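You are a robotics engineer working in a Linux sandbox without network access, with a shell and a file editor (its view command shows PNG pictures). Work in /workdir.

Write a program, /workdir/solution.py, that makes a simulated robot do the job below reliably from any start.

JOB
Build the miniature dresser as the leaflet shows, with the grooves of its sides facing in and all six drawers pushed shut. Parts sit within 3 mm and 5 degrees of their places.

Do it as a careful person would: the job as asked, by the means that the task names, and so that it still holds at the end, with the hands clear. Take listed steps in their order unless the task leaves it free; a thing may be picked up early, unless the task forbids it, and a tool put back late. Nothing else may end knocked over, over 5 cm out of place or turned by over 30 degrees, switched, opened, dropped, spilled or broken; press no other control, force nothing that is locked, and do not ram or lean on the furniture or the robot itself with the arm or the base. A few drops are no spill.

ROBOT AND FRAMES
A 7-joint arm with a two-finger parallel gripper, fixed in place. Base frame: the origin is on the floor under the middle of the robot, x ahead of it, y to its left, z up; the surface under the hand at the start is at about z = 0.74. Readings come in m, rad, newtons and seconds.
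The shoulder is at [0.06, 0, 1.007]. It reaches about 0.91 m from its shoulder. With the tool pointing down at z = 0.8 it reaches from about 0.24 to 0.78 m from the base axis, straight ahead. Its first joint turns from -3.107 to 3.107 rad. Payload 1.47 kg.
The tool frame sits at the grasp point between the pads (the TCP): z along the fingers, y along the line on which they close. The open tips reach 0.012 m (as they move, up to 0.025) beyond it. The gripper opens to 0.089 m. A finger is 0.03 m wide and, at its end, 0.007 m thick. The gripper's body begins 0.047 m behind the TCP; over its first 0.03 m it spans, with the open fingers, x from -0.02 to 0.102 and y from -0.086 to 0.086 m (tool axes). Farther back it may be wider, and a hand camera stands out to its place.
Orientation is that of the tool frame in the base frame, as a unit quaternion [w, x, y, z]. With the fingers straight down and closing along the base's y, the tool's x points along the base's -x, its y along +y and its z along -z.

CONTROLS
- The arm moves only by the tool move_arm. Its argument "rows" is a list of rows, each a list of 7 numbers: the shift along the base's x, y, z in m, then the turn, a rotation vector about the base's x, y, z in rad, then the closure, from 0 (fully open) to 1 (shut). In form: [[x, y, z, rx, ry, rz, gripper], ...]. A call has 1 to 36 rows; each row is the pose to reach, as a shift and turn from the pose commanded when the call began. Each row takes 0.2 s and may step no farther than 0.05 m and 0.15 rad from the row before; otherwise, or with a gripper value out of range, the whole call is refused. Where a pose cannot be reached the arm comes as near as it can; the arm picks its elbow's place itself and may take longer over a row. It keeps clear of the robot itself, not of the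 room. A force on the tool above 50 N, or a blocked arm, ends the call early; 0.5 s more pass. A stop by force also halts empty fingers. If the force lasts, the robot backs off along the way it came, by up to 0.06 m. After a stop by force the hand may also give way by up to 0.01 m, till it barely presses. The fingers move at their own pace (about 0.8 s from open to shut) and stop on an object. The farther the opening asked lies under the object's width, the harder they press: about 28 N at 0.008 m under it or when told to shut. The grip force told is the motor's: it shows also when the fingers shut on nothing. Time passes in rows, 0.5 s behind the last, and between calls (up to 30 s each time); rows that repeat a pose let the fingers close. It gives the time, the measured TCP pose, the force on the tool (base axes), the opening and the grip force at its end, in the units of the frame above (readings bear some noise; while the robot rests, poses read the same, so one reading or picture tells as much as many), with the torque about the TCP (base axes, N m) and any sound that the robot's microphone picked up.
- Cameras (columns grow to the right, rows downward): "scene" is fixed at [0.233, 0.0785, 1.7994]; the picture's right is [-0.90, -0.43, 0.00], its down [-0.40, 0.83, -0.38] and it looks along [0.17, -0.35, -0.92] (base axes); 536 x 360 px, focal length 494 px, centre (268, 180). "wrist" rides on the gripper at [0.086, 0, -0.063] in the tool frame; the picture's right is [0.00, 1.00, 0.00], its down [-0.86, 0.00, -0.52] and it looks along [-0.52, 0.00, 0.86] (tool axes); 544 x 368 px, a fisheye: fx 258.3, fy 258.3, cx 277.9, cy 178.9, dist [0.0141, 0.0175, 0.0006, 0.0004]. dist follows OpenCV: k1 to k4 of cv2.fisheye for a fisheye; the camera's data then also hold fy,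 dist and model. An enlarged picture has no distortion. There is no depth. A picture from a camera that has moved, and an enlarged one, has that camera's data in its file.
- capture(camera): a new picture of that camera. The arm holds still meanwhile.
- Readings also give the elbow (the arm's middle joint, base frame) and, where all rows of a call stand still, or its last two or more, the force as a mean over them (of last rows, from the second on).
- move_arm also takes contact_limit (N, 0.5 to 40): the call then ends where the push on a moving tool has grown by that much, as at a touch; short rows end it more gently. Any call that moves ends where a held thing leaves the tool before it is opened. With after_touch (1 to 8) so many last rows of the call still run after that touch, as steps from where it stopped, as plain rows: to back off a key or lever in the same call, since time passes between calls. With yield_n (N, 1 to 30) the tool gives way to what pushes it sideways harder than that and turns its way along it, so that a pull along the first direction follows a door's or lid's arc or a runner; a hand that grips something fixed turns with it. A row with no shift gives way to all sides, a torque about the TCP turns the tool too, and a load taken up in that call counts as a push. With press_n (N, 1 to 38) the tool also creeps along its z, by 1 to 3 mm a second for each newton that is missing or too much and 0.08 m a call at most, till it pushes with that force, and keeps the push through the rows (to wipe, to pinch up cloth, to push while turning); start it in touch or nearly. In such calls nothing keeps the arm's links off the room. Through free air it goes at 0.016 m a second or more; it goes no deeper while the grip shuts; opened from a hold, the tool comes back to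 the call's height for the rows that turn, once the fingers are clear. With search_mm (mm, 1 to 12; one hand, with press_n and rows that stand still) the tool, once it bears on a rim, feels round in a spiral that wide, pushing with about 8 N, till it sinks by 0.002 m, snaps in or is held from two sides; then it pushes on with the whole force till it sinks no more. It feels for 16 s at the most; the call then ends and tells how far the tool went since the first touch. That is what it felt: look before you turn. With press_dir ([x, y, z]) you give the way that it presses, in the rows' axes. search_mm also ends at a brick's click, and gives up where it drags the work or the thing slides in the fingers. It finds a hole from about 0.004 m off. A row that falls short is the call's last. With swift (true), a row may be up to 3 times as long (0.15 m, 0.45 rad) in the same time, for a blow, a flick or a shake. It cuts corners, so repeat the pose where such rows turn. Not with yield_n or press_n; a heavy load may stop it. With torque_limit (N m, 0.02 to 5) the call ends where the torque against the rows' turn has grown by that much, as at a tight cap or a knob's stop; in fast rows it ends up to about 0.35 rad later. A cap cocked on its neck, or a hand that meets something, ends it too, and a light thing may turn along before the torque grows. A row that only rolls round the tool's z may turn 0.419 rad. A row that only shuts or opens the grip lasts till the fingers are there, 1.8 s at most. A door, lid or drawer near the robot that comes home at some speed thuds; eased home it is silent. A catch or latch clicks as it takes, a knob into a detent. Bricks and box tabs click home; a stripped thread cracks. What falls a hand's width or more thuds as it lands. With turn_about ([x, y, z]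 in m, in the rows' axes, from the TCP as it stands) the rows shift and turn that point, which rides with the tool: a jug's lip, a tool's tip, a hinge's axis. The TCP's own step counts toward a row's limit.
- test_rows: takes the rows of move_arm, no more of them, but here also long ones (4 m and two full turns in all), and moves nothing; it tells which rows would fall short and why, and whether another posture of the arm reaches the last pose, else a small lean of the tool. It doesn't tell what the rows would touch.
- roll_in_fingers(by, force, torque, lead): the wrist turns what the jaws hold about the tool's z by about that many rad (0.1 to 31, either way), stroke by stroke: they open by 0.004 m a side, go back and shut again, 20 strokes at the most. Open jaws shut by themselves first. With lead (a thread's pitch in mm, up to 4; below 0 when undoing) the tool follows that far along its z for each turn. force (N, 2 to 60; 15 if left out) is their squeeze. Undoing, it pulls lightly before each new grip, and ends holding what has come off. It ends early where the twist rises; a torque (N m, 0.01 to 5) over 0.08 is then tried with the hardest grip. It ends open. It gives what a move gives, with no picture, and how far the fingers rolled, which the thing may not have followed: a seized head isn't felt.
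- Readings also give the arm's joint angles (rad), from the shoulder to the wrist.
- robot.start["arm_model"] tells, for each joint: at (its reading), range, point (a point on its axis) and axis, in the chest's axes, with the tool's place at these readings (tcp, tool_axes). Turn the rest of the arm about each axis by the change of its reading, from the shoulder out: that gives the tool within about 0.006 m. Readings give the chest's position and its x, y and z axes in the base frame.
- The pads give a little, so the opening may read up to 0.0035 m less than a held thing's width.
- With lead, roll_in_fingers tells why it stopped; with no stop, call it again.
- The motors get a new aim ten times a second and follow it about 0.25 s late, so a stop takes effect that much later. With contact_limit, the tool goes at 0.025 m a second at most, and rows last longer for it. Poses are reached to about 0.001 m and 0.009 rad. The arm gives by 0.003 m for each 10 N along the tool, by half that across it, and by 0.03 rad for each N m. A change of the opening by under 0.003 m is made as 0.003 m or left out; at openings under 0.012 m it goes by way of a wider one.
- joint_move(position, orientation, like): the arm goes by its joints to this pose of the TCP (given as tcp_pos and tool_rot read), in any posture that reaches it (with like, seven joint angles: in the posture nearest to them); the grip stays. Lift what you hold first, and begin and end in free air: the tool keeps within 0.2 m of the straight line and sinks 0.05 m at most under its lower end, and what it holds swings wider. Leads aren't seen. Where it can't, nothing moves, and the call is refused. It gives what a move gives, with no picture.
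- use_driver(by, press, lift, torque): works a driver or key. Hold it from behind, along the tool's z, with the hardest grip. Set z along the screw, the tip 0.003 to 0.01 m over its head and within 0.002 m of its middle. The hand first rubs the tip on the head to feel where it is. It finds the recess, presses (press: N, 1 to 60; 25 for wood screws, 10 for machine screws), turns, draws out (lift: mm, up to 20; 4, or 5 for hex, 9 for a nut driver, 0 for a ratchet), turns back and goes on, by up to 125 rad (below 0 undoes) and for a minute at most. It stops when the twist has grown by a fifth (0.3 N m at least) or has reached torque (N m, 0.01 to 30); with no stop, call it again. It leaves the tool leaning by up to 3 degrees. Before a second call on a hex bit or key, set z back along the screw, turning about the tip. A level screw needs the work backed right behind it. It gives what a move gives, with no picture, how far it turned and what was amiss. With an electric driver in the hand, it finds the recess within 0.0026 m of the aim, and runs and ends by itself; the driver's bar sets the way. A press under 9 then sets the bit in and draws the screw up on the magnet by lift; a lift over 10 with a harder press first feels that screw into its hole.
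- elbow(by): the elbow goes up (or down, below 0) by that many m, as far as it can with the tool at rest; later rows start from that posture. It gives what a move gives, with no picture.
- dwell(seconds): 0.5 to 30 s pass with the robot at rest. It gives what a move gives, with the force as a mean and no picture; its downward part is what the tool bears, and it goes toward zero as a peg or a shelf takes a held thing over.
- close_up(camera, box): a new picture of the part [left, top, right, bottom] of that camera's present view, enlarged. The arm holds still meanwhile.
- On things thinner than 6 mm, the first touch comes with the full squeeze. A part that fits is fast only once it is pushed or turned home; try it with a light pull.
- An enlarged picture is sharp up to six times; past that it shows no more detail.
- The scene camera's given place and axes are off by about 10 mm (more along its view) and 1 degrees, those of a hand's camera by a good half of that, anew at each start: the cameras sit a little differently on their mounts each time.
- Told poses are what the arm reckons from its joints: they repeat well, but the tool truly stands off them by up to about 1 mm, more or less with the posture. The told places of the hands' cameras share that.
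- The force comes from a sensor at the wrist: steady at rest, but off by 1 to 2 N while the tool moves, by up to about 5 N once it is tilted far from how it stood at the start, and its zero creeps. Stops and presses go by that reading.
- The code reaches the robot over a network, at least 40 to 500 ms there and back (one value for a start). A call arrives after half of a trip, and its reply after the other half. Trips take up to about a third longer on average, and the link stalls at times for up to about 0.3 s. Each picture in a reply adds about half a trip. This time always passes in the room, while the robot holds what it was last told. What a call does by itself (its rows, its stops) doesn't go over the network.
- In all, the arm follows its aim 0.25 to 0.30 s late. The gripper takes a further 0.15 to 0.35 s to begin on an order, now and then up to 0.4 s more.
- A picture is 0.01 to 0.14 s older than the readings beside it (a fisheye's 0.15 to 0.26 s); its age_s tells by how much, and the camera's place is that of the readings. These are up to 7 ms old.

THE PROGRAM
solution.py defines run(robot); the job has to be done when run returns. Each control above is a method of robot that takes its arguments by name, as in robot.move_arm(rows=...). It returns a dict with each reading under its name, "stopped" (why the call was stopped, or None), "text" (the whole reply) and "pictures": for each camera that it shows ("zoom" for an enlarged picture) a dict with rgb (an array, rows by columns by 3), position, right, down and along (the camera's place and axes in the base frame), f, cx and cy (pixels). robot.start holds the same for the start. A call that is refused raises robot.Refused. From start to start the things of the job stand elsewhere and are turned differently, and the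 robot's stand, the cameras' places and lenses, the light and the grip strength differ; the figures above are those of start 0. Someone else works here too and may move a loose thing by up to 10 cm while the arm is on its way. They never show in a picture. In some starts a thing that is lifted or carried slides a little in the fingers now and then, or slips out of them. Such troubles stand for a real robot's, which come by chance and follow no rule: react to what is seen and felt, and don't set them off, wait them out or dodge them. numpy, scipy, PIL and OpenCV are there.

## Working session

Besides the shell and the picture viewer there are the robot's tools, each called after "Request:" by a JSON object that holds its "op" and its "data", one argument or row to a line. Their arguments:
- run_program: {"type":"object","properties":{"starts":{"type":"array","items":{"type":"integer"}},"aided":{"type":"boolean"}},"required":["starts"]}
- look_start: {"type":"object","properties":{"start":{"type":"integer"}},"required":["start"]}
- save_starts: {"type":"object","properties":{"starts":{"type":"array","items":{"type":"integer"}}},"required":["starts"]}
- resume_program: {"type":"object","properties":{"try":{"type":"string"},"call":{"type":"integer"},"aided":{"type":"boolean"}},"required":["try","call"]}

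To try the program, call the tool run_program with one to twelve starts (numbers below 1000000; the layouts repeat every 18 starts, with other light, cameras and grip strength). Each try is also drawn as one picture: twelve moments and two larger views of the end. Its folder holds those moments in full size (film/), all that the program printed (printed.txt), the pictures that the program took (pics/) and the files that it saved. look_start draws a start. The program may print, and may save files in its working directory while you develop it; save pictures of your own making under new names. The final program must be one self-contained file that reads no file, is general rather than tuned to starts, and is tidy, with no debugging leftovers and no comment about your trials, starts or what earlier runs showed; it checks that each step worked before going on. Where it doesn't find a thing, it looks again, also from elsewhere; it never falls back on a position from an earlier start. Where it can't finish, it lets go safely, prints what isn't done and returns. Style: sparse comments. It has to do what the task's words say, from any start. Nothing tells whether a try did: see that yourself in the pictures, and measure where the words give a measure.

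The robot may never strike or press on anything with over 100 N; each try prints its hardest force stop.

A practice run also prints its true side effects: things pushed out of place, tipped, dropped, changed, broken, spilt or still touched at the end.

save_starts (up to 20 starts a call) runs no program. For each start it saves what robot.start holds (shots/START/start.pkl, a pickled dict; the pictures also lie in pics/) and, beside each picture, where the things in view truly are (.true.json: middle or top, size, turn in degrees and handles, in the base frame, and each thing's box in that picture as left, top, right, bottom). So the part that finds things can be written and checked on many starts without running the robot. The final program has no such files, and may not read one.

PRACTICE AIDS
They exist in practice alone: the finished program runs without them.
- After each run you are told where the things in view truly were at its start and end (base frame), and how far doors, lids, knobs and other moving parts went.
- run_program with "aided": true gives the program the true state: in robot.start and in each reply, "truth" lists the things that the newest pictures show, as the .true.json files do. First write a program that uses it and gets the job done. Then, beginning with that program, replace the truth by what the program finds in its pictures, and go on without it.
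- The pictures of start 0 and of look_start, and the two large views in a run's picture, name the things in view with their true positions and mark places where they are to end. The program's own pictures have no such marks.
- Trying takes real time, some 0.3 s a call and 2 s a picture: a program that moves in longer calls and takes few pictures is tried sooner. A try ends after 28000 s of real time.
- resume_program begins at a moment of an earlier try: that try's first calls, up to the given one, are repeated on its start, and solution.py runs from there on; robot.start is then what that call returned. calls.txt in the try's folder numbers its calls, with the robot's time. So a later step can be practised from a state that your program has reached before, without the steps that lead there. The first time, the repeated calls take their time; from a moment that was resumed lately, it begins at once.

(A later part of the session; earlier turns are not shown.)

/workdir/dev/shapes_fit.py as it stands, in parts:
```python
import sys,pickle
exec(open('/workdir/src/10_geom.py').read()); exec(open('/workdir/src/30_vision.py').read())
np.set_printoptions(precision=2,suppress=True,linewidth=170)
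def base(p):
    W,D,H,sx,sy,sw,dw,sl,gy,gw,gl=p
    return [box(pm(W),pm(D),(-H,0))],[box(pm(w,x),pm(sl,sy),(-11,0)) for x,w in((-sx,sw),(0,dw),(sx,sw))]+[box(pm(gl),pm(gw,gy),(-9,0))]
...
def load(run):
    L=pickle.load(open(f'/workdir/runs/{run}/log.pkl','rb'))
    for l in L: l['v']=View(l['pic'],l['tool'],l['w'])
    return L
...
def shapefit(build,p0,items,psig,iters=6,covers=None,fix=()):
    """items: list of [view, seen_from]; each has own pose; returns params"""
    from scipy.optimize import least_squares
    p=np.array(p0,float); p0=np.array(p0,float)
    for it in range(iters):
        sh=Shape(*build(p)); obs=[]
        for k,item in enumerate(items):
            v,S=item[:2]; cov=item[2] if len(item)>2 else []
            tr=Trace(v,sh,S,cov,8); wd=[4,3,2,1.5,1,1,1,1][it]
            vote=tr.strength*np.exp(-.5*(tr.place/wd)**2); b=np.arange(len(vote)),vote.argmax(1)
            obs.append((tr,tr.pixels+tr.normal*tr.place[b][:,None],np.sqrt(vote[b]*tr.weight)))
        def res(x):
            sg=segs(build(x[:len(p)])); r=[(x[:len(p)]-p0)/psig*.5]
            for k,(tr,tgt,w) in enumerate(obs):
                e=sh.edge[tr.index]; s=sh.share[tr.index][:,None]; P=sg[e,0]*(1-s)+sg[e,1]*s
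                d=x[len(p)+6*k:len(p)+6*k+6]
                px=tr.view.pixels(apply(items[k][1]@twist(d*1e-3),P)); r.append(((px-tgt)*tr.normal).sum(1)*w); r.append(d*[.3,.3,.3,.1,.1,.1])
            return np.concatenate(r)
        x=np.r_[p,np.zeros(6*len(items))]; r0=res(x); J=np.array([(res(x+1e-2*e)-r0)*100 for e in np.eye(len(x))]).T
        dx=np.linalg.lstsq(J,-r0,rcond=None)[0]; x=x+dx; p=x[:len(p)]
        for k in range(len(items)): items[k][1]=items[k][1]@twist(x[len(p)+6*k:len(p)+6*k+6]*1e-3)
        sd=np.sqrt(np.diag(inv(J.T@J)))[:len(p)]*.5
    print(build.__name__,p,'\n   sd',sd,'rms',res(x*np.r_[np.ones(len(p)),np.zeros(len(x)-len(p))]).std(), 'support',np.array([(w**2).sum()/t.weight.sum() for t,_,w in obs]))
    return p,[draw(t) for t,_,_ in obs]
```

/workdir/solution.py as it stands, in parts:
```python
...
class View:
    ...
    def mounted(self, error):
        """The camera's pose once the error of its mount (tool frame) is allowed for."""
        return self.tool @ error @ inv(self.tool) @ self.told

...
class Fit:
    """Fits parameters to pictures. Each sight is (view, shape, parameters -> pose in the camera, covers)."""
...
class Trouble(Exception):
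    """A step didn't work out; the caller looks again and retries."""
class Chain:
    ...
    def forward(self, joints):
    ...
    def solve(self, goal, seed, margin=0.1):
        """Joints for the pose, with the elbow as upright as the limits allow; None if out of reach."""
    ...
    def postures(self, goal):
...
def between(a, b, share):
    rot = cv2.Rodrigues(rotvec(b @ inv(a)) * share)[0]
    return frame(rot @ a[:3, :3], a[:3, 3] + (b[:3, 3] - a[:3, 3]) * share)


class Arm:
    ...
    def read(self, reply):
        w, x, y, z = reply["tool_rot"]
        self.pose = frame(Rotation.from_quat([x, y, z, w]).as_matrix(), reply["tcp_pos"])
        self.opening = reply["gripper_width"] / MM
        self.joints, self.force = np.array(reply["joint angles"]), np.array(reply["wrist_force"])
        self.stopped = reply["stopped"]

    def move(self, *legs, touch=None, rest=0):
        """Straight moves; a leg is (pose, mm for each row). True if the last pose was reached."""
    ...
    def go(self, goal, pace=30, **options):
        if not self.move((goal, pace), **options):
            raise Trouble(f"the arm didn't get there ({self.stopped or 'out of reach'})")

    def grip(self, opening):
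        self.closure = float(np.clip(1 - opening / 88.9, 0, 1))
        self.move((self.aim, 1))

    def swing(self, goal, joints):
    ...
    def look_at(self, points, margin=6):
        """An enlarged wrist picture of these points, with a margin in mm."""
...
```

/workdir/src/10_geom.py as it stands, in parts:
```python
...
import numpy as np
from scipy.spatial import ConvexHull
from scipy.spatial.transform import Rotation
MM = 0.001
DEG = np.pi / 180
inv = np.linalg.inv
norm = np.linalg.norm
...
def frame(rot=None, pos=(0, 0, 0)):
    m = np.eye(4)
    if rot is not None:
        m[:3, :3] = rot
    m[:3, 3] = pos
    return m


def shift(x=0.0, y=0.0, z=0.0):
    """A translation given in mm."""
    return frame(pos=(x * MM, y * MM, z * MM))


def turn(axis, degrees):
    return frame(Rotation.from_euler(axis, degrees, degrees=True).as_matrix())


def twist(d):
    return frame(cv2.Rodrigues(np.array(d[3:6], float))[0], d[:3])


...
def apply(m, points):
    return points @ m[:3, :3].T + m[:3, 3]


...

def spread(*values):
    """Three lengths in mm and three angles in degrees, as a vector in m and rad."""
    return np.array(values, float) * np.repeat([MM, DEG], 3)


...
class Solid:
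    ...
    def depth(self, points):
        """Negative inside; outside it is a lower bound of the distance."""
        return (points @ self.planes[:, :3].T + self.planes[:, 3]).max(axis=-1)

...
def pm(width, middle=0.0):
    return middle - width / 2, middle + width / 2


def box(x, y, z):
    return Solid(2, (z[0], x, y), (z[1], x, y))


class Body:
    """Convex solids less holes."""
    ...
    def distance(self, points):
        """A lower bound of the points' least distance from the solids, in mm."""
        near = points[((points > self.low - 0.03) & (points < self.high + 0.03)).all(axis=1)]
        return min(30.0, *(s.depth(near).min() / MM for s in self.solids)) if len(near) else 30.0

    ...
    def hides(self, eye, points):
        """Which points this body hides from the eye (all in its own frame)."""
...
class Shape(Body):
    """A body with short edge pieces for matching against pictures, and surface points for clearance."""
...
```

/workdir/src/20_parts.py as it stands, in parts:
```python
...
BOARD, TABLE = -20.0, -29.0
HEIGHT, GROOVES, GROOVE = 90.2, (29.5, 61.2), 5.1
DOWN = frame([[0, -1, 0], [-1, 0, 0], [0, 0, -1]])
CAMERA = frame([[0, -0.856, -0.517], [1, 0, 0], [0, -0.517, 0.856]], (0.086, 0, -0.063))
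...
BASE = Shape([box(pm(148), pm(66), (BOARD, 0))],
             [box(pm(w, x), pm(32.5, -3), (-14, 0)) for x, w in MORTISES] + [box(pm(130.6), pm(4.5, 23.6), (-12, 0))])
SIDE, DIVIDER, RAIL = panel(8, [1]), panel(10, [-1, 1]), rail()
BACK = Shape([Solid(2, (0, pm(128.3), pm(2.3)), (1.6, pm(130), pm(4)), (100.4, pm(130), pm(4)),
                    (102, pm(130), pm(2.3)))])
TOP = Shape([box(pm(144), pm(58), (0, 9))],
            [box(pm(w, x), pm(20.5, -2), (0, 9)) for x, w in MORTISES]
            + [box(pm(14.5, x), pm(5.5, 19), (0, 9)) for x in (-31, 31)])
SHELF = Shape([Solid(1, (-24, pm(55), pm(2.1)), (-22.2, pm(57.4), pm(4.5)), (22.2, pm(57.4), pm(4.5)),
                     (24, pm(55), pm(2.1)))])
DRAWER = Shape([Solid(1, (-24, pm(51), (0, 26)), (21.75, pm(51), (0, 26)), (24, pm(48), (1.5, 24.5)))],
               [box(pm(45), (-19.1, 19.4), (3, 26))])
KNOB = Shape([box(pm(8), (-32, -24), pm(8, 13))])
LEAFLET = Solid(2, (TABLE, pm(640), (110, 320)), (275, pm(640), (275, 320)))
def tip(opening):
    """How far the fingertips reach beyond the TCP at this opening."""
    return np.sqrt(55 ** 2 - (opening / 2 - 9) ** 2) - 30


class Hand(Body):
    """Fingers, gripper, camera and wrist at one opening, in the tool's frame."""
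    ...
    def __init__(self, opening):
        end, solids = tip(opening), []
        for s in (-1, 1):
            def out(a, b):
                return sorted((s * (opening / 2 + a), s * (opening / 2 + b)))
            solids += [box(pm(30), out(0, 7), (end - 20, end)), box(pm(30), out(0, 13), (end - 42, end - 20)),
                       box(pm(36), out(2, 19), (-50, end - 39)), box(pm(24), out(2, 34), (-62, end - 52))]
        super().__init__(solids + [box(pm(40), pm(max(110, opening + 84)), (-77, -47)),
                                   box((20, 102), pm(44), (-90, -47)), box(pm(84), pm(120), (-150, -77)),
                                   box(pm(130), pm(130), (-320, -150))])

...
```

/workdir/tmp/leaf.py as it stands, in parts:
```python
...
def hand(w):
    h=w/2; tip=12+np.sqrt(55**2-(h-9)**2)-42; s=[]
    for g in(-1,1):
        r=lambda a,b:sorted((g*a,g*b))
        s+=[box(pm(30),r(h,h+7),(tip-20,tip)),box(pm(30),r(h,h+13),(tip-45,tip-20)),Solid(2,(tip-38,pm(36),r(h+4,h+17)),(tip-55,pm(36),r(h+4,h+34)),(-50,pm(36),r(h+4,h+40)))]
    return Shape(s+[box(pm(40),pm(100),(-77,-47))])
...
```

```bash
cd /workdir; python3 - <<'E'
import re
p='src/20_parts.py'; s=open(p).read()
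s=s.replace("""        super().__init__(solids + [box(pm(40)""","""        self.fingers = Body(solids)
        super().__init__(solids + [box(pm(40)""")
open(p,'w').write(s)
E
cat > src/25_kinds.py <<'E'
class Grasp:
    """A hold on a part: the middle of the pads, the camera's side (0 is the front) and the lean towards it."""

    def __init__(self, pads, side, lean, width, cost=0.0):
        self.width, self.cost = width, cost
        self.pose = shift(*pads) @ turn("z", side) @ DOWN @ turn("y", -lean) @ shift(z=10 - tip(width))


class Kind:
    """A sort of part: its shape, the turns that leave it the same, and the ways to hold it."""

    def __init__(self, name, shape, same="", grasps=(), extra=None):
        self.name, self.shape, self.grasps = name, shape, list(grasps)
        self.bulk = Shape(shape.solids + extra.solids, shape.holes) if extra else shape
        centre = frame(pos=shape.middle)
        self.same = [np.eye(4)] + [centre @ turn(axis, 180) @ inv(centre) for axis in same]


def edge_grasps():
    return [Grasp((0, 0, HEIGHT - 22), side, lean, 48, abs(lean) / 25)
            for side in (90, 270) for lean in (0, 12, -12, 25, -25, 45, -45)]


KINDS = {k.name: k for k in (
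    Kind("base", BASE),
    Kind("side", SIDE, "", edge_grasps()),
    Kind("divider", DIVIDER, "z", edge_grasps()),
    Kind("back", BACK, "xyz", [Grasp((x, 0, 87), side, lean, 4, abs(lean) / 25 + (x * (180 - side) < 0) / 2)
                               for x in (-31, 31) for side in (90, 270) for lean in (0, 12, -12, 22, -22)]),
    Kind("top", TOP, "", [Grasp((0, 0, 8), side, lean, 58, abs(lean) / 15)
                          for side in (90, 270) for lean in (0, 10, -10)]),
    Kind("shelf", SHELF, "xyz", [Grasp((0, -25, 5.3), 0, lean, 57.4, abs(lean - 10) / 10) for lean in (10, 6, 14)]),
    Kind("drawer", DRAWER, "", [Grasp((0, -21, z), 0, lean, 51, abs(lean - 15) / 15)
                                for lean, z in ((15, 18), (8, 17), (25, 19.5), (35, 20.5))], KNOB),
    Kind("rail", RAIL, "z", [Grasp((0, 0, 15), side, lean, 5, abs(lean) / 20)
                             for side in (90, 270) for lean in (0, 12, -12)]))}


class Slot:
    """Where a part belongs. It engages `stroke` mm before its seat and is let go `left` mm before it."""

    def __init__(self, name, seat, stroke, left=0.0, aside=0.0):
        self.name, self.kind, self.seat = name, KINDS[name.split()[-1]], seat
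        self.stroke, self.left, self.aside = stroke, left, aside
        self.out = np.array([0, -1, 0] if left else [0, 0, 1])

    def at(self, out, aside=0.0):
        return shift(*(self.out * out + [0, aside, 0])) @ self.seat


COLUMNS = (("left", -31), ("right", 31))
FLOORS = (0.0, *(z + 2.0 for z in GROOVES))
SLOTS = ([Slot("left side", shift(-61, -3), 12.8), Slot("right side", shift(61, -3) @ turn("z", 180), 12.8),
          Slot("divider", shift(0, -3), 12.8), Slot("back", shift(0, 23.6, -12), 12, aside=4),
          Slot("top", shift(0, -1, HEIGHT), 10)]
         + [Slot(f"{level} {column} shelf", shift(x, -3, z), 48, 17, -6)
            for level, z in zip(("lower", "upper"), GROOVES) for column, x in COLUMNS]
         + [Slot(f"{level} {column} drawer", shift(x, -3, z + 0.4), 48, 23, -10)
            for level, z in zip(("bottom", "middle", "upper"), FLOORS) for column, x in COLUMNS]
         + [Slot("rail", shift(0, 18, HEIGHT + 9), 8)])


class Part:
    def __init__(self, kind, pose):
        self.kind, self.pose, self.slot = kind, pose, None

    @property
    def centre(self):
        return apply(self.pose, self.kind.shape.middle)

    @property
    def corners(self):
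        return apply(self.pose, self.kind.bulk.corners)


E
cat > src/50_bench.py <<'E'
# ---------------------------------------------------------------- what stands where

class Bench:
    """The known parts, with clearance checks, routes and measurements."""

    def __init__(self, robot):
        self.robot, self.arm = robot, Arm(robot)
        self.base, self.parts = Part(KINDS["base"], np.eye(4)), []
        self.held, self.hold = None, np.eye(4)

    @property
    def home(self):
        return self.base.pose

    @property
    def built(self):
        return [self.base] + [p for p in self.parts if p.slot]

    def cloud(self, *skip):
        ridge = np.linspace([-320, 275, 275], [320, 275, 275], 33) * MM
        return np.vstack([apply(self.home, ridge)] + [apply(p.pose, p.kind.bulk.skin) for p in [self.base] + self.parts
                                                      if p is not self.held and p not in skip])

    def clearance(self, body, pose, cloud):
        corners = apply(inv(self.home) @ pose, body.corners)
        return min(body.distance(apply(inv(pose), cloud)), corners[:, 2].min() / MM - BOARD,
                   LEAFLET.depth(corners).min() / MM)

    def free(self, tool, cloud):
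        """Clearance (mm) of the hand as it is now, and of what it holds, with the tool at this pose."""
        least = self.clearance(Hand.at(self.arm.opening), tool, cloud)
        return min(least, self.clearance(self.held.kind.bulk, tool @ self.hold, cloud)) if self.held else least

    # ------------------------------------------------------------ routes

    def perch(self, tool, joints, level, cloud):
        """A reachable pose at this height, over the given one or nearer to the robot, with a free way to it."""
        rise = self.home[2, 3] + level * MM - tool[2, 3]
        if rise <= 0:
            return tool, joints
        inward = np.r_[(self.arm.chain.shoulder - tool[:3, 3])[:2], 0]
        least = min(self.free(tool, cloud), 6) - 0.5
        for pull in (0, 0.3, 0.6, 1.0, -0.4):
            high = frame(pos=rise * (pull * inward / norm(inward) + [0, 0, 1])) @ tool
            posture = self.arm.chain.solve(high, joints)
            if posture is not None and np.abs(posture - joints).max() < 1.2 and all(
                    self.free(between(tool, high, s), cloud) > least for s in np.linspace(0.1, 1, 8)):
                return high, posture
        return None

    def travel(self, goal, joints):
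        """Rises as far as needed, swings over, and comes down to the goal."""
        arm, cloud = self.arm, self.cloud()
        if np.abs(joints - arm.joints).max() < 0.35 and all(
                self.free(between(arm.aim, goal, s), cloud) > 8 for s in np.linspace(0, 1, 8)):
            return arm.go(goal)
        for level in (40, 80, 120, 160, 200, 230, 260, 300):
            first, second = self.perch(arm.aim, arm.joints, level, cloud), self.perch(goal, joints, level, cloud)
            if first and second and all(
                    self.free(arm.chain.forward(first[1] + s * (second[1] - first[1]))[0], cloud) > 12 + 60 * s * (1 - s)
                    for s in np.linspace(0, 1, 25)):
                if first[0] is not arm.aim:
                    arm.go(first[0])
                arm.swing(*second)
                return arm.go(goal) if second[0] is not goal else None
        raise Trouble("there is no free way")

    def vantage(self, point, distance, side, lean):
        """The tool's pose from which the camera looks at the point from this far."""
        rot = (self.home @ turn("z", side) @ DOWN @ turn("y", -lean))[:3, :3]
        return frame(rot, point - rot @ (CAMERA @ shift(z=distance))[:3, 3])

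    def posture(self, goal):
        found = self.arm.chain.postures(goal)
        return min(found, key=lambda q: 4 * abs(q[2]) + np.abs(q - self.arm.joints).max()) if found else None

    def visit(self, goal):
        joints = self.posture(goal)
        if joints is None or self.free(goal, self.cloud()) < 15:
            return False
        self.travel(goal, joints)
        return True

    # ------------------------------------------------------------ measurements

    def covers(self, view, part):
        """The bodies that may hide this part in the view."""
        camera, eye, found = inv(view.pose), view.pose[:3, 3], []
        ray = part.centre - eye
        for other in [self.base] + self.parts:
            share = np.clip((other.centre - eye) @ ray / (ray @ ray), 0, 1)
            if other is not part and (norm(eye + share * ray - other.centre)
                                      < other.kind.bulk.radius + share * part.kind.bulk.radius):
                found.append((other.kind.bulk, camera @ other.pose))
        if view.tool is not None:
            found.append((Hand.at(view.opening).fingers, camera @ view.tool))
        return found

    def fit(self, parts, views, pivot, sigma, search=True):
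        """Fits these parts, as one rigid group, to the views; `motion` is how far they were off."""
        sights = [(view, part.kind.shape,
                   lambda d, a=inv(view.pose) @ pivot, b=inv(pivot) @ part.pose: a @ twist(d) @ b,
                   self.covers(view, part)) for view in views for part in parts]
        fit = Fit(sights, spread(*sigma), search=search)
        fit.motion = pivot @ twist(fit.d) @ inv(pivot)
        return fit

    def measure(self, part, views, sigma):
        """Fits one part, with its doubts given in the dresser's axes."""
        fit = self.fit([part], views, frame(self.home[:3, :3], part.centre), sigma)
        fit.pose = fit.motion @ part.pose
        return fit

    def calibrate(self):
        """Looks at the base from all round, to learn its pose and how the camera truly sits on the hand."""
        views, seen = [], []
        for side, lean in ((90, -28), (45, 12), (0, -25), (-45, 12), (-90, -28), (-135, -10), (135, -10), (180, -28)):
            if len(views) < 5 and self.visit(self.vantage(self.home[:3, 3], 235, side, lean)):
                view = self.arm.look_at(self.base.corners, 20)
                fit = self.measure(self.base, [view], (7, 7, 5, 1, 1, 1.5))
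                if fit.support > 0.55:
                    views.append(view)
                    seen.append(apply(inv(view.pose) @ fit.pose, BASE.corners))
                    self.base.pose = between(self.home, fit.pose, 1 / len(views))
        if len(views) < 3:
            raise Trouble("the base can't be seen well")
        home, sigma = self.home, spread(10, 10, 10, 1, 1, 3, 6, 6, 6, 0.7, 0.7, 0.7)
        sights = [(v, BASE, lambda d, v=v: inv(v.mounted(twist(d[6:]))) @ home @ twist(d[:6]), []) for v in views]


E
python3 - <<'E'
p='/workdir/src/50_bench.py'; s=open(p).read()
i=s.index("        home, sigma = self.home, spread(10")
s=s[:i]+'''        home, sigma = self.home, np.r_[spread(10, 10, 10, 0.3, 0.3, 3), spread(6, 6, 6, 0.7, 0.7, 0.7)]
        sights = [(v, BASE, lambda d, v=v: inv(v.mounted(twist(d[6:]))) @ home @ twist(d[:6]),
                   self.covers(v, self.base)) for v in views]

        def misses(x):
            pixels = [v.pixels(apply(pose(x * sigma), BASE.corners)) - v.pixels(corners)
                      for (v, _, pose, _), corners in zip(sights, seen)]
            return np.r_[np.ravel(pixels), 0.3 * x]

        fit = Fit(sights, sigma, least_squares(misses, np.zeros(12), loss="cauchy").x * sigma, search=False)
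        self.base.pose, self.arm.mount = home @ twist(fit.d[:6]), twist(fit.d[6:])
        return fit


'''
s=s.replace("self.base.pose = between(self.home, fit.pose, 1 / len(views))","self.base.pose = level(between(self.home, fit.pose, 1 / len(views)))")
open(p,'w').write(s)
p='/workdir/src/10_geom.py'; s=open(p).read()
s=s.replace("from scipy.spatial import ConvexHull","from scipy.optimize import least_squares\nfrom scipy.spatial import ConvexHull")
s=s.replace('''def spread(''','''def level(m):
    return frame(pos=m[:3, 3]) @ turn("z", np.arctan2(m[1, 0], m[0, 0]) / DEG)


def spread(''')
open(p,'w').write(s)
p='/workdir/src/50_bench.py'; s=open(p).read()
s=s.replace("def perch(self, tool, joints, level, cloud)","def perch(self, tool, joints, height, cloud)").replace("self.home[2, 3] + level * MM","self.home[2, 3] + height * MM").replace("for level in (40,","for height in (40,").replace("arm.joints, level, cloud), self.perch(goal, joints, level, cloud)","arm.joints, height, cloud), self.perch(goal, joints, height, cloud)")
open(p,'w').write(s)
E
cat > src/70_job.py <<'E'
# ---------------------------------------------------------------- the job

class Pick:
    """A way to take a part: its pose (of those that look alike), the grasp, and the room at each finger."""

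    def __init__(self, part, pose, grasp, room, cost):
        self.part, self.pose, self.grasp, self.room, self.cost = part, pose, grasp, room, cost
        self.tool, self.joints = pose @ grasp.pose, None


def tight(clearance):
    return max(0.0, 5 - clearance) ** 2 / 8


class Builder(Bench):
    STANDOFF = 60

    # ------------------------------------------------------------ choosing a grasp

    def strain(self, poses):
        """A posture that carries the tool through these poses, with its cost; None if there is none."""
        best = None
        for first in self.arm.chain.postures(poses[0]):
            path = [first] + [self.arm.chain.solve(pose, first) for pose in poses[1:]]
            if all(q is not None and np.abs(q - first).max() < 1.2 for q in path):
                cost = max(abs(q[2]) + 2 * max(0, 0.9 - q[3]) + 2 * max(0, abs(q[6]) - 2.7) for q in path)
                if best is None or cost < best[1]:
                    best = first, cost
        return best

    def way_in(self, slot, grasp):
        """Posture and cost for fitting a part that is held like this; None if it can't be done."""
        cloud, last = self.cloud(), self.home @ slot.at(slot.left) @ grasp.pose
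        first = self.home @ slot.at(slot.stroke + 8, slot.aside) @ grasp.pose
        shut, wide = Hand.at(grasp.width), Hand.at(grasp.width + 8)
        clear = min(self.clearance(shut, last, cloud), self.clearance(shut, first, cloud),
                    *(self.clearance(wide, last @ shift(z=-back), cloud) for back in (0, 15, 35)))
        found = self.strain([first, last, shift(z=25) @ first]) if clear > 0.5 else None
        return found and (found[0], found[1] + tight(clear))

    def picks(self, part, grasps):
        """The ways to take this part with a clear hand, whether in reach or not."""
        cloud, others = self.cloud(), self.cloud(part)
        for same, grasp in itertools.product(part.kind.same, grasps):
            pose = part.pose @ same
            tool = pose @ grasp.pose
            if tool[2, 2] > -0.6:
                continue
            clear, room = max((min(self.clearance(Hand.at(grasp.width + 2 * room), tool @ shift(z=-back), cloud)
                                   for back in (0, 25)), room) for room in (9, 7, 5, 3.5))
            clear = min(clear, self.clearance(Hand.at(grasp.width), tool, others))
            if clear > 1.5:
                eye = (tool @ shift(z=-self.STANDOFF) @ CAMERA)[:3, 3]
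                yield Pick(part, pose, grasp, room, grasp.cost + tight(clear) + 2 * self.hidden(part, eye))

    def hidden(self, part, eye):
        points = apply(part.pose, part.kind.shape.skin[::7])
        hidden = np.zeros(len(points), bool)
        for other in self.parts:
            if other is not part and norm(other.centre - part.centre) < 0.2:
                back = inv(other.pose)
                hidden |= other.kind.shape.hides(apply(back, eye), apply(back, points))
        return hidden.mean()

    def choose(self, picks, extra=lambda pick: 0.0):
        best = None
        for pick in sorted(picks, key=lambda p: p.cost):
            if best and pick.cost >= best.cost:
                break
            more = extra(pick)
            found = more is not None and self.strain([pick.tool @ shift(z=-self.STANDOFF), pick.tool,
                                                      shift(z=25) @ pick.tool])
            if found:
                pick.joints, pick.cost = found[0], pick.cost + more + found[1]
                best = pick if best is None or pick.cost < best.cost else best
        return best

    def plan(self, slot, parts):
        ways = {}

        def fitting(pick):
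            if pick.grasp not in ways:
                ways[pick.grasp] = self.way_in(slot, pick.grasp)
            return ways[pick.grasp] and ways[pick.grasp][1]

        return self.choose([pick for part in parts for pick in self.picks(part, slot.kind.grasps)], fitting)

    # ------------------------------------------------------------ taking

    def sight(self, part, sigma):
        fit = self.measure(part, [self.arm.look_at(part.corners, 3 * sigma[0] + 2)], sigma)
        if fit.support < 0.5:
            raise Trouble(f"the {part.kind.name} isn't where it was")
        part.pose = fit.pose

    def take(self, pick):
        arm, part, grasp = self.arm, pick.part, pick.grasp
        part.pose = pick.pose
        self.travel(pick.tool @ shift(z=-self.STANDOFF), pick.joints)
        arm.grip(grasp.width + 2 * pick.room)
        self.sight(part, (3, 3, 1, 1.5, 1.5, 3))
        tool = part.pose @ grasp.pose
        if not arm.move((tool @ shift(z=-45), 10), (tool, 5), touch=6):
            raise Trouble(f"the fingers met something on the way to the {part.kind.name}")
        arm.grip(max(0.0, grasp.width - 9))
        if not -4 < arm.opening - grasp.width < 2:
            raise Trouble(f"the {part.kind.name} isn't in the fingers as it should be")
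        self.held, self.hold = part, inv(arm.pose) @ part.pose
        arm.go(shift(z=25) @ arm.aim, 5)

    def check_hold(self, view, sigma=(2, 0.4, 2, 0.6, 3, 1)):
        part = self.held
        part.pose = view.tool @ self.hold
        fit = self.fit([part], [view], view.tool @ shift(z=12), sigma)
        if fit.support < 0.5:
            raise Trouble(f"the {part.kind.name} isn't seen in the fingers")
        part.pose = fit.motion @ part.pose
        self.hold = inv(view.tool) @ part.pose

    # ------------------------------------------------------------ fitting

    def put(self, slot, out, aside=0.0):
        return self.place @ slot.at(out, aside) @ inv(self.hold)

    def align(self, slot):
        part = self.held
        view = self.arm.look_at(apply(self.arm.pose @ self.hold, part.kind.shape.corners), 14)
        self.check_hold(view)
        fit = self.fit(self.built, [view], self.home @ slot.at(slot.stroke / 2), (0.8, 0.8, 0.5, 0.1, 0.1, 0.2))
        self.place = fit.motion @ self.home if fit.support > 0.45 else self.home

    def install(self, slot, grasp):
        arm, part = self.arm, self.held
        self.check_hold(arm.look_at(apply(arm.pose @ self.hold, part.kind.shape.corners), 10))
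        self.place = self.home
        self.travel(self.put(slot, slot.stroke + 8, slot.aside), self.way_in(slot, grasp)[0])
        self.align(slot)
        arm.go(self.put(slot, slot.stroke + 3), 3)
        self.align(slot)
        arm.go(self.put(slot, slot.stroke + 2), 3)
        self.push_in(slot)
        part.pose, part.slot, self.held = arm.pose @ self.hold, slot, None
        arm.grip(grasp.width + 8)
        if slot.left:
            self.shut(part, grasp)
        else:
            arm.go(arm.aim @ shift(z=-self.STANDOFF), 8)
        part.pose = self.home @ slot.seat
        self.measure(part, [arm.look_at(part.corners, 10)], (1.5, 1.5, 1.5, 1.5, 1.5, 1))

    def push_in(self, slot):
        arm = self.arm
        for out in np.r_[slot.stroke - 2, slot.stroke - 5, slot.left + 2, slot.left - (0 if slot.left else 1.5)]:
            if not arm.move((self.put(slot, out), 1.0 if not slot.left or out > 40 else 2.5), touch=8):
                break
        print("   ended", (inv(slot.seat) @ inv(self.place) @ arm.pose @ self.hold)[:3, 3] / MM, arm.force, arm.stopped)

    def shut(self, part, grasp):
        arm, slot = self.arm, part.slot
        opening, lean = (22, 15) if part.kind.name == "drawer" else (22, 10)
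        height = 11 if part.kind.name == "drawer" else -4
        def pusher(out):
            return (self.place @ slot.at(out) @ shift(0, -24, height) @ DOWN @ turn("y", -lean)
                    @ shift(15, 0, -tip(opening)))
        arm.go(shift(*(self.home[:3, :3] @ [0, -27, 0])) @ arm.aim, 8)
        arm.grip(opening)
        arm.go(pusher(slot.left + 4), 5)
        arm.move((pusher(3), 2.5), (pusher(-1), 1), touch=6)
        print("   pushed", (inv(pusher(0)) @ arm.pose)[:3, 3] / MM, arm.force, arm.stopped)
        arm.go(shift(*(self.home[:3, :3] @ [0, -25, 30])) @ arm.aim, 10)

    def build(self):
        for slot in SLOTS:
            print("==", slot.name)
            pick = self.plan(slot, [p for p in self.parts if p.kind is slot.kind and not p.slot])
            if not pick:
                print("no pick")
                continue
            self.take(pick)
            self.install(slot, pick.grasp)


E
cat > dev/wrap.py <<'E'
# ---- development only
import time, pickle, os, traceback
np.set_printoptions(precision=2, suppress=True, linewidth=170)
class Spy:
    def __init__(self, robot):
        self.r, self.start, self.Refused, self.n, self.truth = robot, robot.start, robot.Refused, 0, robot.start.get('truth')
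        self.verbose = True
    def __getattr__(self, name):
        f = getattr(self.r, name)
        def call(**k):
            r = f(**k); self.n += 1
            if r.get('truth') is not None and r.get('pictures'): self.truth = r['truth']
            if self.verbose and 'tcp_pos' in r:
                print(f"  [{self.n}] {name} rows={len(k.get('rows', []))} lim={k.get('contact_limit')} t={r['clock']:.1f} p={np.array(r['tcp_pos'])*1000} F={np.array(r['wrist_force'])} w={r['gripper_width']*1000:.1f} q={np.array(r['joint angles'])} {r['stopped'] or ''}")
                extra = [l for l in r['text'].splitlines() if l.split(':')[0] not in r]
                if extra: print('      ', extra)
            return r
        return call
SPY = [None]; COUNT = [0]
def overlay(fit, tag):
    ims = {}
    for (view, shape, seen, covers), t in zip(fit.sights, getattr(fit, 'traces', [])):
        im = ims.setdefault(id(view), np.ascontiguousarray(view.rgb[..., ::-1]))
        for p in view.pixels(apply(seen(fit.d), t.points)):
            cv2.circle(im, tuple(np.int32(p * 16)), 14, (0, 255, 0), -1, cv2.LINE_AA, 4)
    for k, im in enumerate(ims.values()):
        cv2.putText(im, f'{tag} {fit.support:.2f}', (4, 530), 0, 0.6, (0, 255, 255), 2)
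        cv2.imwrite(f'fit_{COUNT[0]:03d}_{k}.jpg', im, [1, 85])
_fit = Bench.fit
def fit_logged(self, parts, views, pivot, sigma, search=True):
    t0 = time.process_time(); f = _fit(self, parts, views, pivot, sigma, search); COUNT[0] += 1
    tag = parts[0].kind.name + ('+' if len(parts) > 1 else '') + (' held' if parts[0] is self.held else '')
    print(f"  fit {COUNT[0]} @{SPY[0].n} {tag}: d={f.d[:3]/MM}{f.d[3:]/DEG} err={f.error[:3]/MM}{f.error[3:]/DEG} sup={f.support:.2f} n={f.count} {time.process_time()-t0:.2f}s")
    overlay(f, tag)
    return f
Bench.fit = fit_logged
def true_pose(t):
    name = t['name'].split()[-1]; P = frame(pos=t['centre']) @ turn('z', t['yaw'])
    return Part(KINDS[name], P @ frame(pos=-KINDS[name].bulk.middle))
def from_truth(b, truth):
    for t in truth:
        p = true_pose(t)
        if all(norm(p.centre - q.centre) > 0.02 for q in b.parts): b.parts.append(p)
def base_from_truth(truth):
    for name, off in (('dresser top', (175, 155)), ('gallery rail', (335, 137)), ('dresser divider', (215, 52))):
        for t in truth:
            if t['name'] == name: return frame(pos=(*t['centre'][:2], 0.769)) @ turn('z', t['yaw']) @ shift(*off)
def run(robot):
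    spy = SPY[0] = Spy(robot); b = Builder(spy)
    b.base.pose = base_from_truth(spy.truth); from_truth(b, spy.truth)
    print(len(b.parts), 'parts')
    try:
        f = b.calibrate(); print('calib', f.d[:3]/MM, f.d[3:6]/DEG, f.d[6:9]/MM, f.d[9:]/DEG, f.support, f.error[6:9]/MM); overlay(f, 'cal')
        b.build()
    except Exception: print(traceback.format_exc())
E
cat > mk.sh <<'E'
#!/bin/bash
cd /workdir; cat src/*.py "$@" > solution.py; python3 -c "import solution" && wc -l solution.py
E
chmod +x mk.sh; ./mk.sh dev/wrap.py
cat > dev/plan_test.py <<'E'
import sys,pickle,json,time
sys.path.insert(0,'/workdir')
from solution import *
class R:
    class Refused(Exception): pass
for i in map(int,sys.argv[1:]):
    r=R(); r.start=pickle.load(open(f'/workdir/shots/{i}/start.pkl','rb'))
    truth=sum((json.load(open(f'/workdir/shots/{i}/pics/000_{c}.true.json'))['things'] for c in ('scene','wrist')),[])
    b=Builder(r); b.base.pose=base_from_truth(truth); from_truth(b,truth); print('start',i,len(b.parts))
    for slot in SLOTS:
        t=time.time(); ps=[p for p in b.parts if p.kind is slot.kind and not p.slot]; pick=b.plan(slot,ps)
        if pick:
            w=b.way_in(slot,pick.grasp)
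            print(f'  {slot.name:22s} cost {pick.cost:.2f} g{slot.kind.grasps.index(pick.grasp)} room {pick.room}',pick.joints,w[0],round(w[1],2),f'{time.time()-t:.1f}s'); part=pick.part
        else:
            print('  ',slot.name,'NONE',len(ps), [b.way_in(slot,g) is not None for g in slot.kind.grasps]); 
            if not ps: continue
            part=ps[0]
        part.slot=slot; part.pose=b.home@slot.seat
E
python3 dev/plan_test.py 13 3
```

```text
990 solution.py
start 13 16
  left side              cost 0.00 g7 room 9 [ 0.51 -0.12 -0.    2.37 -0.    0.89 -1.06] [ 0.27 -0.03 -0.    2.37  0.    0.8  -1.3 ] 0.0 0.4s
  right side             cost 0.00 g0 room 9 [ 0.75  0.12 -0.    2.09  0.    0.93 -0.82] [-0.03 -0.08 -0.    2.43 -0.    0.79 -1.6 ] 0.0 0.2s
  divider                cost 0.00 g7 room 9 [ 0.64 -0.01 -0.    2.25  0.    0.9  -0.93] [ 0.12 -0.07 -0.    2.42 -0.    0.79 -1.45] 0.0 0.3s
  back                   cost 0.00 g10 room 9 [ 0.67  0.36 -0.    1.73  0.    1.04 -0.9 ] [ 0.04  0.01 -0.    2.31  0.    0.83  1.61] 0.0 0.3s
  top                    cost 0.85 g3 room 9 [ 0.73 -0.21 -0.    2.69 -0.    0.67 -0.84] [ 0.12 -0.11 -0.    2.38 -0.    0.87 -1.45] 0.85 0.1s
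  lower left shelf       cost 2.09 g0 room 9 [-0.26 -0.22  0.    2.67 -0.06  0.87 -0.22] [ 0.23 -0.28  0.03  2.89 -0.11  0.36 -2.78] 1.89 0.4s
  lower right shelf      cost 2.70 g0 room 7 [-0.48 -0.12  0.01  2.57 -0.11  0.85 -0.4 ] [ 0.2  -0.32 -0.18  2.93 -0.17  0.36 -2.95] 2.51 0.3s
  upper left shelf       cost 2.14 g0 room 9 [-0.66  0.01  0.    2.43 -0.14  0.85 -0.55] [ 0.25 -0.39  0.02  2.87 -0.08  0.5  -2.8 ] 1.94 0.2s
  upper right shelf      cost 2.67 g0 room 9 [-1.02 -0.09 -0.02  2.59  0.28  0.57  1.87] [ 0.21 -0.44 -0.18  2.9  -0.17  0.51 -2.95] 2.46 0.1s
  bottom left drawer     cost 0.96 g1 room 9 [-0.76  0.34 -0.01  1.97 -0.08  0.95 -0.46] [ 0.23 -0.2   0.02  2.87 -0.1   0.33 -2.8 ] 0.48 0.4s
  bottom right drawer    cost 1.57 g0 room 9 [-0.38  0.29  0.01  2.05  0.26  0.96  0.83] [ 0.09 -0.27 -0.06  3.01 -0.17  0.14 -2.95] 1.5 0.4s
  middle left drawer     cost 0.69 g0 room 9 [-0.84  0.5   0.03  1.76  0.31  0.93  1.3 ] [ 0.22 -0.38  0.05  2.95 -0.16  0.32 -2.73] 0.6 0.2s
  middle right drawer    cost 1.24 g0 room 9 [-0.53 -0.2  -0.06  2.75  0.35  0.39  2.23] [ 0.13 -0.43 -0.11  2.99 -0.17  0.32 -2.95] 1.14 0.2s
  upper left drawer      cost 0.95 g0 room 9 [ 0.33 -0.66  0.03  3.   -0.28  0.91 -0.99] [ 0.25 -0.5   0.03  2.92 -0.13  0.47 -2.76] 0.69 0.1s
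   upper right drawer NONE 1 [True, True, True, True]
  rail                   cost 0.22 g3 room 9 [ 0.96  0.17 -0.    2.21  0.    0.76 -0.61] [ 0.12 -0.07 -0.    2.28  0.    0.93 -1.45] 0.22 0.1s
start 3 16
  left side              cost 0.00 g7 room 9 [ 1.48  0.55  0.    1.48  0.    1.12 -0.88] [ 1.31  0.54  0.    1.59  0.    1.02 -1.04] 0.0 0.4s
  right side             cost 0.54 g2 room 9 [ 1.54  0.74  0.03  1.22  0.15  1.04 -0.86] [ 1.03  0.34  0.02  1.92  0.26  0.85 -1.47] 0.03 0.2s
  divider                cost 0.00 g7 room 9 [ 1.55  0.72  0.    1.19 -0.    1.23 -0.8 ] [ 1.22  0.44  0.    1.73  0.    0.96 -1.14] 0.0 0.3s
  back                   cost 1.36 g6 room 9 [1.41 0.96 0.03 0.81 0.15 1.25 2.18] [ 1.33  0.67 -0.02  1.34 -0.17  1.24 -0.98] 0.62 0.4s
  top                    cost 0.85 g3 room 9 [ 1.63  0.44  0.    1.85  0.    0.85 -0.72] [ 1.22  0.42  0.    1.69  0.    1.03 -1.14] 0.85 0.1s
  lower left shelf       cost 1.87 g0 room 7 [0.85 0.11 0.   2.29 0.01 0.92 0.05] [ 1.39  0.28 -0.02  2.21 -0.18  0.51 -2.4 ] 1.68 0.5s
  lower right shelf      cost 1.86 g0 room 9 [ 0.67  0.12 -0.    2.28 -0.03  0.92 -0.1 ] [ 1.27  0.2  -0.01  2.34 -0.17  0.46 -2.52] 1.67 0.4s
  upper left shelf       cost 1.88 g0 room 9 [1.02 0.15 0.   2.24 0.05 0.92 0.21] [ 1.39  0.21 -0.01  2.19 -0.17  0.6  -2.42] 1.69 0.2s
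  upper right shelf      cost 1.88 g0 room 9 [ 0.49  0.17 -0.    2.22 -0.06  0.93 -0.25] [ 1.27  0.12 -0.01  2.32 -0.15  0.55 -2.54] 1.68 0.1s
  bottom left drawer     cost 0.71 g1 room 9 [ 1.44  0.13 -0.    2.27 -0.1   0.87 -0.49] [ 1.39  0.33 -0.02  2.19 -0.14  0.51 -2.44] 0.23 0.4s
  bottom right drawer    cost 0.72 g1 room 9 [0.37 0.29 0.02 2.1  0.16 0.66 2.19] [ 1.27  0.25 -0.01  2.31 -0.13  0.46 -2.56] 0.23 0.4s
  middle left drawer     cost 0.59 g0 room 9 [0.82 0.39 0.04 1.96 0.35 0.73 1.68] [ 1.4   0.22 -0.03  2.27 -0.32  0.46 -2.27] 0.49 0.3s
  middle right drawer    cost 0.69 g0 room 5 [0.6  0.36 0.04 2.   0.36 0.74 1.6 ] [ 1.27  0.13 -0.01  2.4  -0.31  0.4  -2.4 ] 0.48 0.2s
  upper left drawer      cost 1.44 g0 room 9 [ 0.83 -0.44 -0.06  2.9   0.38  0.66  1.47] [ 1.4   0.15 -0.02  2.25 -0.28  0.54 -2.31] 0.54 0.2s
  upper right drawer     cost 2.50 g2 room 9 [ 0.64 -0.07  0.17  2.77  0.21  0.01  2.95] [ 1.22  0.02  0.03  2.48 -0.66  0.31 -2.08] 1.05 0.2s
  rail                   cost 0.22 g3 room 9 [ 1.76  0.96  0.    0.95 -0.    1.24 -0.59] [ 1.21  0.46  0.    1.58  0.    1.1  -1.15] 0.22 0.1s
```

Request:
{"op": "run_program", "data": {
  "starts": [3],
  "aided": true
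}}

```text
start 3: the program ran to its end; ended at 128 s after 82 calls; force stops 0; side effects: none; picture: runs/008_start3/film.png
truly, at the start (base frame, m): dresser side middle [0.117, 0.612, 0.805], turned -45.0 degrees; dresser divider middle [0.071, 0.658, 0.805], turned -45.0 degrees; dresser side middle [0.025, 0.704, 0.805], turned 135.0 degrees; dresser back middle [0.094, 0.758, 0.8], turned -45.0 degrees; dresser top middle [0.026, 0.556, 0.762], turned -45.0 degrees; gallery rail middle [-0.074, 0.682, 0.763], turned -45.0 degrees; drawer shelf middle [0.244, 0.336, 0.76], turned -45.0 degrees; drawer shelf middle [0.301, 0.279, 0.76], turned -45.0 degrees; drawer shelf middle [0.357, 0.223, 0.76], turned -45.0 degrees; drawer shelf middle [0.414, 0.166, 0.76], turned -45.0 degrees; miniature drawer middle [0.378, 0.476, 0.762], turned 28.0 degrees; miniature drawer middle [0.142, 0.395, 0.762], turned -156.0 degrees; miniature drawer middle [0.459, 0.387, 0.762], turned 20.0 degrees; miniature drawer middle [0.216, 0.256, 0.76], turned 33.0 degrees; miniature drawer middle [0.397, 0.326, 0.762], turned -45.0 degrees; miniature drawer middle [0.546, 0.238, 0.762], turned -20.0 degrees
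truly, at the end (base frame, m): dresser side middle [0.215, 0.585, 0.813], turned -45.0 degrees; dresser side middle [0.302, 0.498, 0.813], turned 135.0 degrees; dresser back middle [0.093, 0.758, 0.8], turned -45.0 degrees; dresser top middle [0.026, 0.556, 0.762], turned -45.0 degrees; gallery rail middle [-0.074, 0.682, 0.763], turned -45.0 degrees; drawer shelf middle [0.244, 0.336, 0.76], turned -45.0 degrees; drawer shelf middle [0.357, 0.223, 0.76], turned -45.0 degrees; drawer shelf middle [0.414, 0.166, 0.76], turned -45.0 degrees; miniature drawer middle [0.142, 0.395, 0.762], turned -156.0 degrees; miniature drawer middle [0.459, 0.387, 0.762], turned 20.0 degrees; miniature drawer middle [0.397, 0.326, 0.762], turned -45.0 degrees; miniature drawer middle [0.546, 0.238, 0.762], turned -20.0 degrees; dresser plinth middle [0.261, 0.543, 0.759], turned -45.0 degrees; dresser board middle [0.216, 0.499, 0.75], turned -45.0 degrees; dresser leaflet middle [0.43, 0.695, 0.873], turned -43.0 degrees
 -0.01  1.72  0.01  0.97  2.01] 
  fit 24 @69 divider held: d=[-0.33 -0.12 -0.73][ 0.03 -0.07 -0.02] err=[0.21 0.06 0.17][0.11 0.2  0.26] sup=0.73 n=365 0.10s
  fit 25 @69 base+: d=[-0.83 -0.54  0.17][ 0.01 -0.13 -0.01] err=[0.2  0.1  0.15][0.07 0.08 0.08] sup=0.62 n=327 0.13s
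  [70] move_arm rows=1 lim=None t=111.1 p=[258.3 541.5 864.6] F=[ 0.2 -0.3 -0.3] w=48.0 q=[ 1.23  0.47 -0.01  1.71  0.    0.98  2.01] 
  [71] move_arm rows=5 lim=8.0 t=112.8 p=[258.3 541.9 859.9] F=[-0.1  0.3 -0.3] w=48.0 q=[ 1.23  0.47 -0.01  1.72  0.    0.96  2.01] 
  [72] move_arm rows=3 lim=8.0 t=114.0 p=[258.3 541.8 857.4] F=[ 0.1 -0.2  0.2] w=48.0 q=[ 1.23  0.48 -0.01  1.72  0.    0.96  2.01] 
  [73] move_arm rows=6 lim=8.0 t=115.9 p=[258.4 541.8 851.2] F=[ 0.  -0.4 -0.4] w=48.0 q=[ 1.23  0.49 -0.01  1.72  0.    0.95  2.01] 
  [74] move_arm rows=4 lim=8.0 t=117.4 p=[258.4 542.4 849.9] F=[-0.9 -1.7  3.2] w=48.0 q=[ 1.23  0.49 -0.01  1.72  0.    0.94  2.01] 
   ended [-0.29  0.44  0.33] [-0.9 -1.7  3.2] None
  [75] move_arm rows=1 lim=None t=119.1 p=[258.4 542.3 849.9] F=[-0.2 -0.2 -0.1] w=56.4 q=[ 1.23  0.49 -0.01  1.72  0.    0.94  2.01] 
  [76] move_arm rows=8 lim=None t=121.3 p=[258.5 542.1 907.7] F=[-0.2 -0.6 -0.7] w=56.4 q=[ 1.23  0.42 -0.01  1.66  0.    1.08  2.01] 
  fit 26 @77 divider: d=[-0.68 -0.44  0.83][ 0.34 -0.17  0.04] err=[0.08 0.04 0.16][0.07 0.07 0.12] sup=0.74 n=470 0.16s
== back
  [78] move_arm rows=1 lim=None t=123.2 p=[258.2 542.3 928.2] F=[ 0.1 -0.2 -0.2] w=56.4 q=[ 1.23  0.4  -0.01  1.62  0.    1.13  2.02] 
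  [79] joint_move rows=0 lim=None t=125.0 p=[126.4 724.9 928.5] F=[-0.2  0.3 -0.4] w=56.4 q=[1.39 0.98 0.1  0.71 0.09 1.33 2.21] 
  [80] move_arm rows=1 lim=None t=126.0 p=[127.2 724.9 908.8] F=[0.1 0.1 0.4] w=56.4 q=[1.41 0.97 0.03 0.8  0.15 1.26 2.18] 
  [81] move_arm rows=1 lim=None t=127.5 p=[127.3 725.2 908.9] F=[-0.2 -0.1  0.1] w=22.4 q=[1.41 0.96 0.03 0.8  0.15 1.26 2.18] 
  fit 27 @82 back: d=[ 0.43  0.2  -0.01][ 6.86 -0.92 -1.27] err=[1.32 0.21 0.88][0.25 0.75 0.14] sup=0.40 n=248 0.12s
Traceback (most recent call last):
  File "solution.py", line 989, in run
    b.build()
    ~~~~~~~^^
  File "solution.py", line 932, in build
    self.take(pick)
    ~~~~~~~~~^^^^^^
  File "solution.py", line 854, in take
    self.sight(part, (3, 3, 1, 1.5, 1.5, 3))
    ~~~~~~~~~~^^^^^^^^^^^^^^^^^^^^^^^^^^^^^^
  File "solution.py", line 846, in sight
    raise Trouble(f"the {part.kind.name} isn't where it was")
<run_path>.Trouble: the back isn't where it was
```

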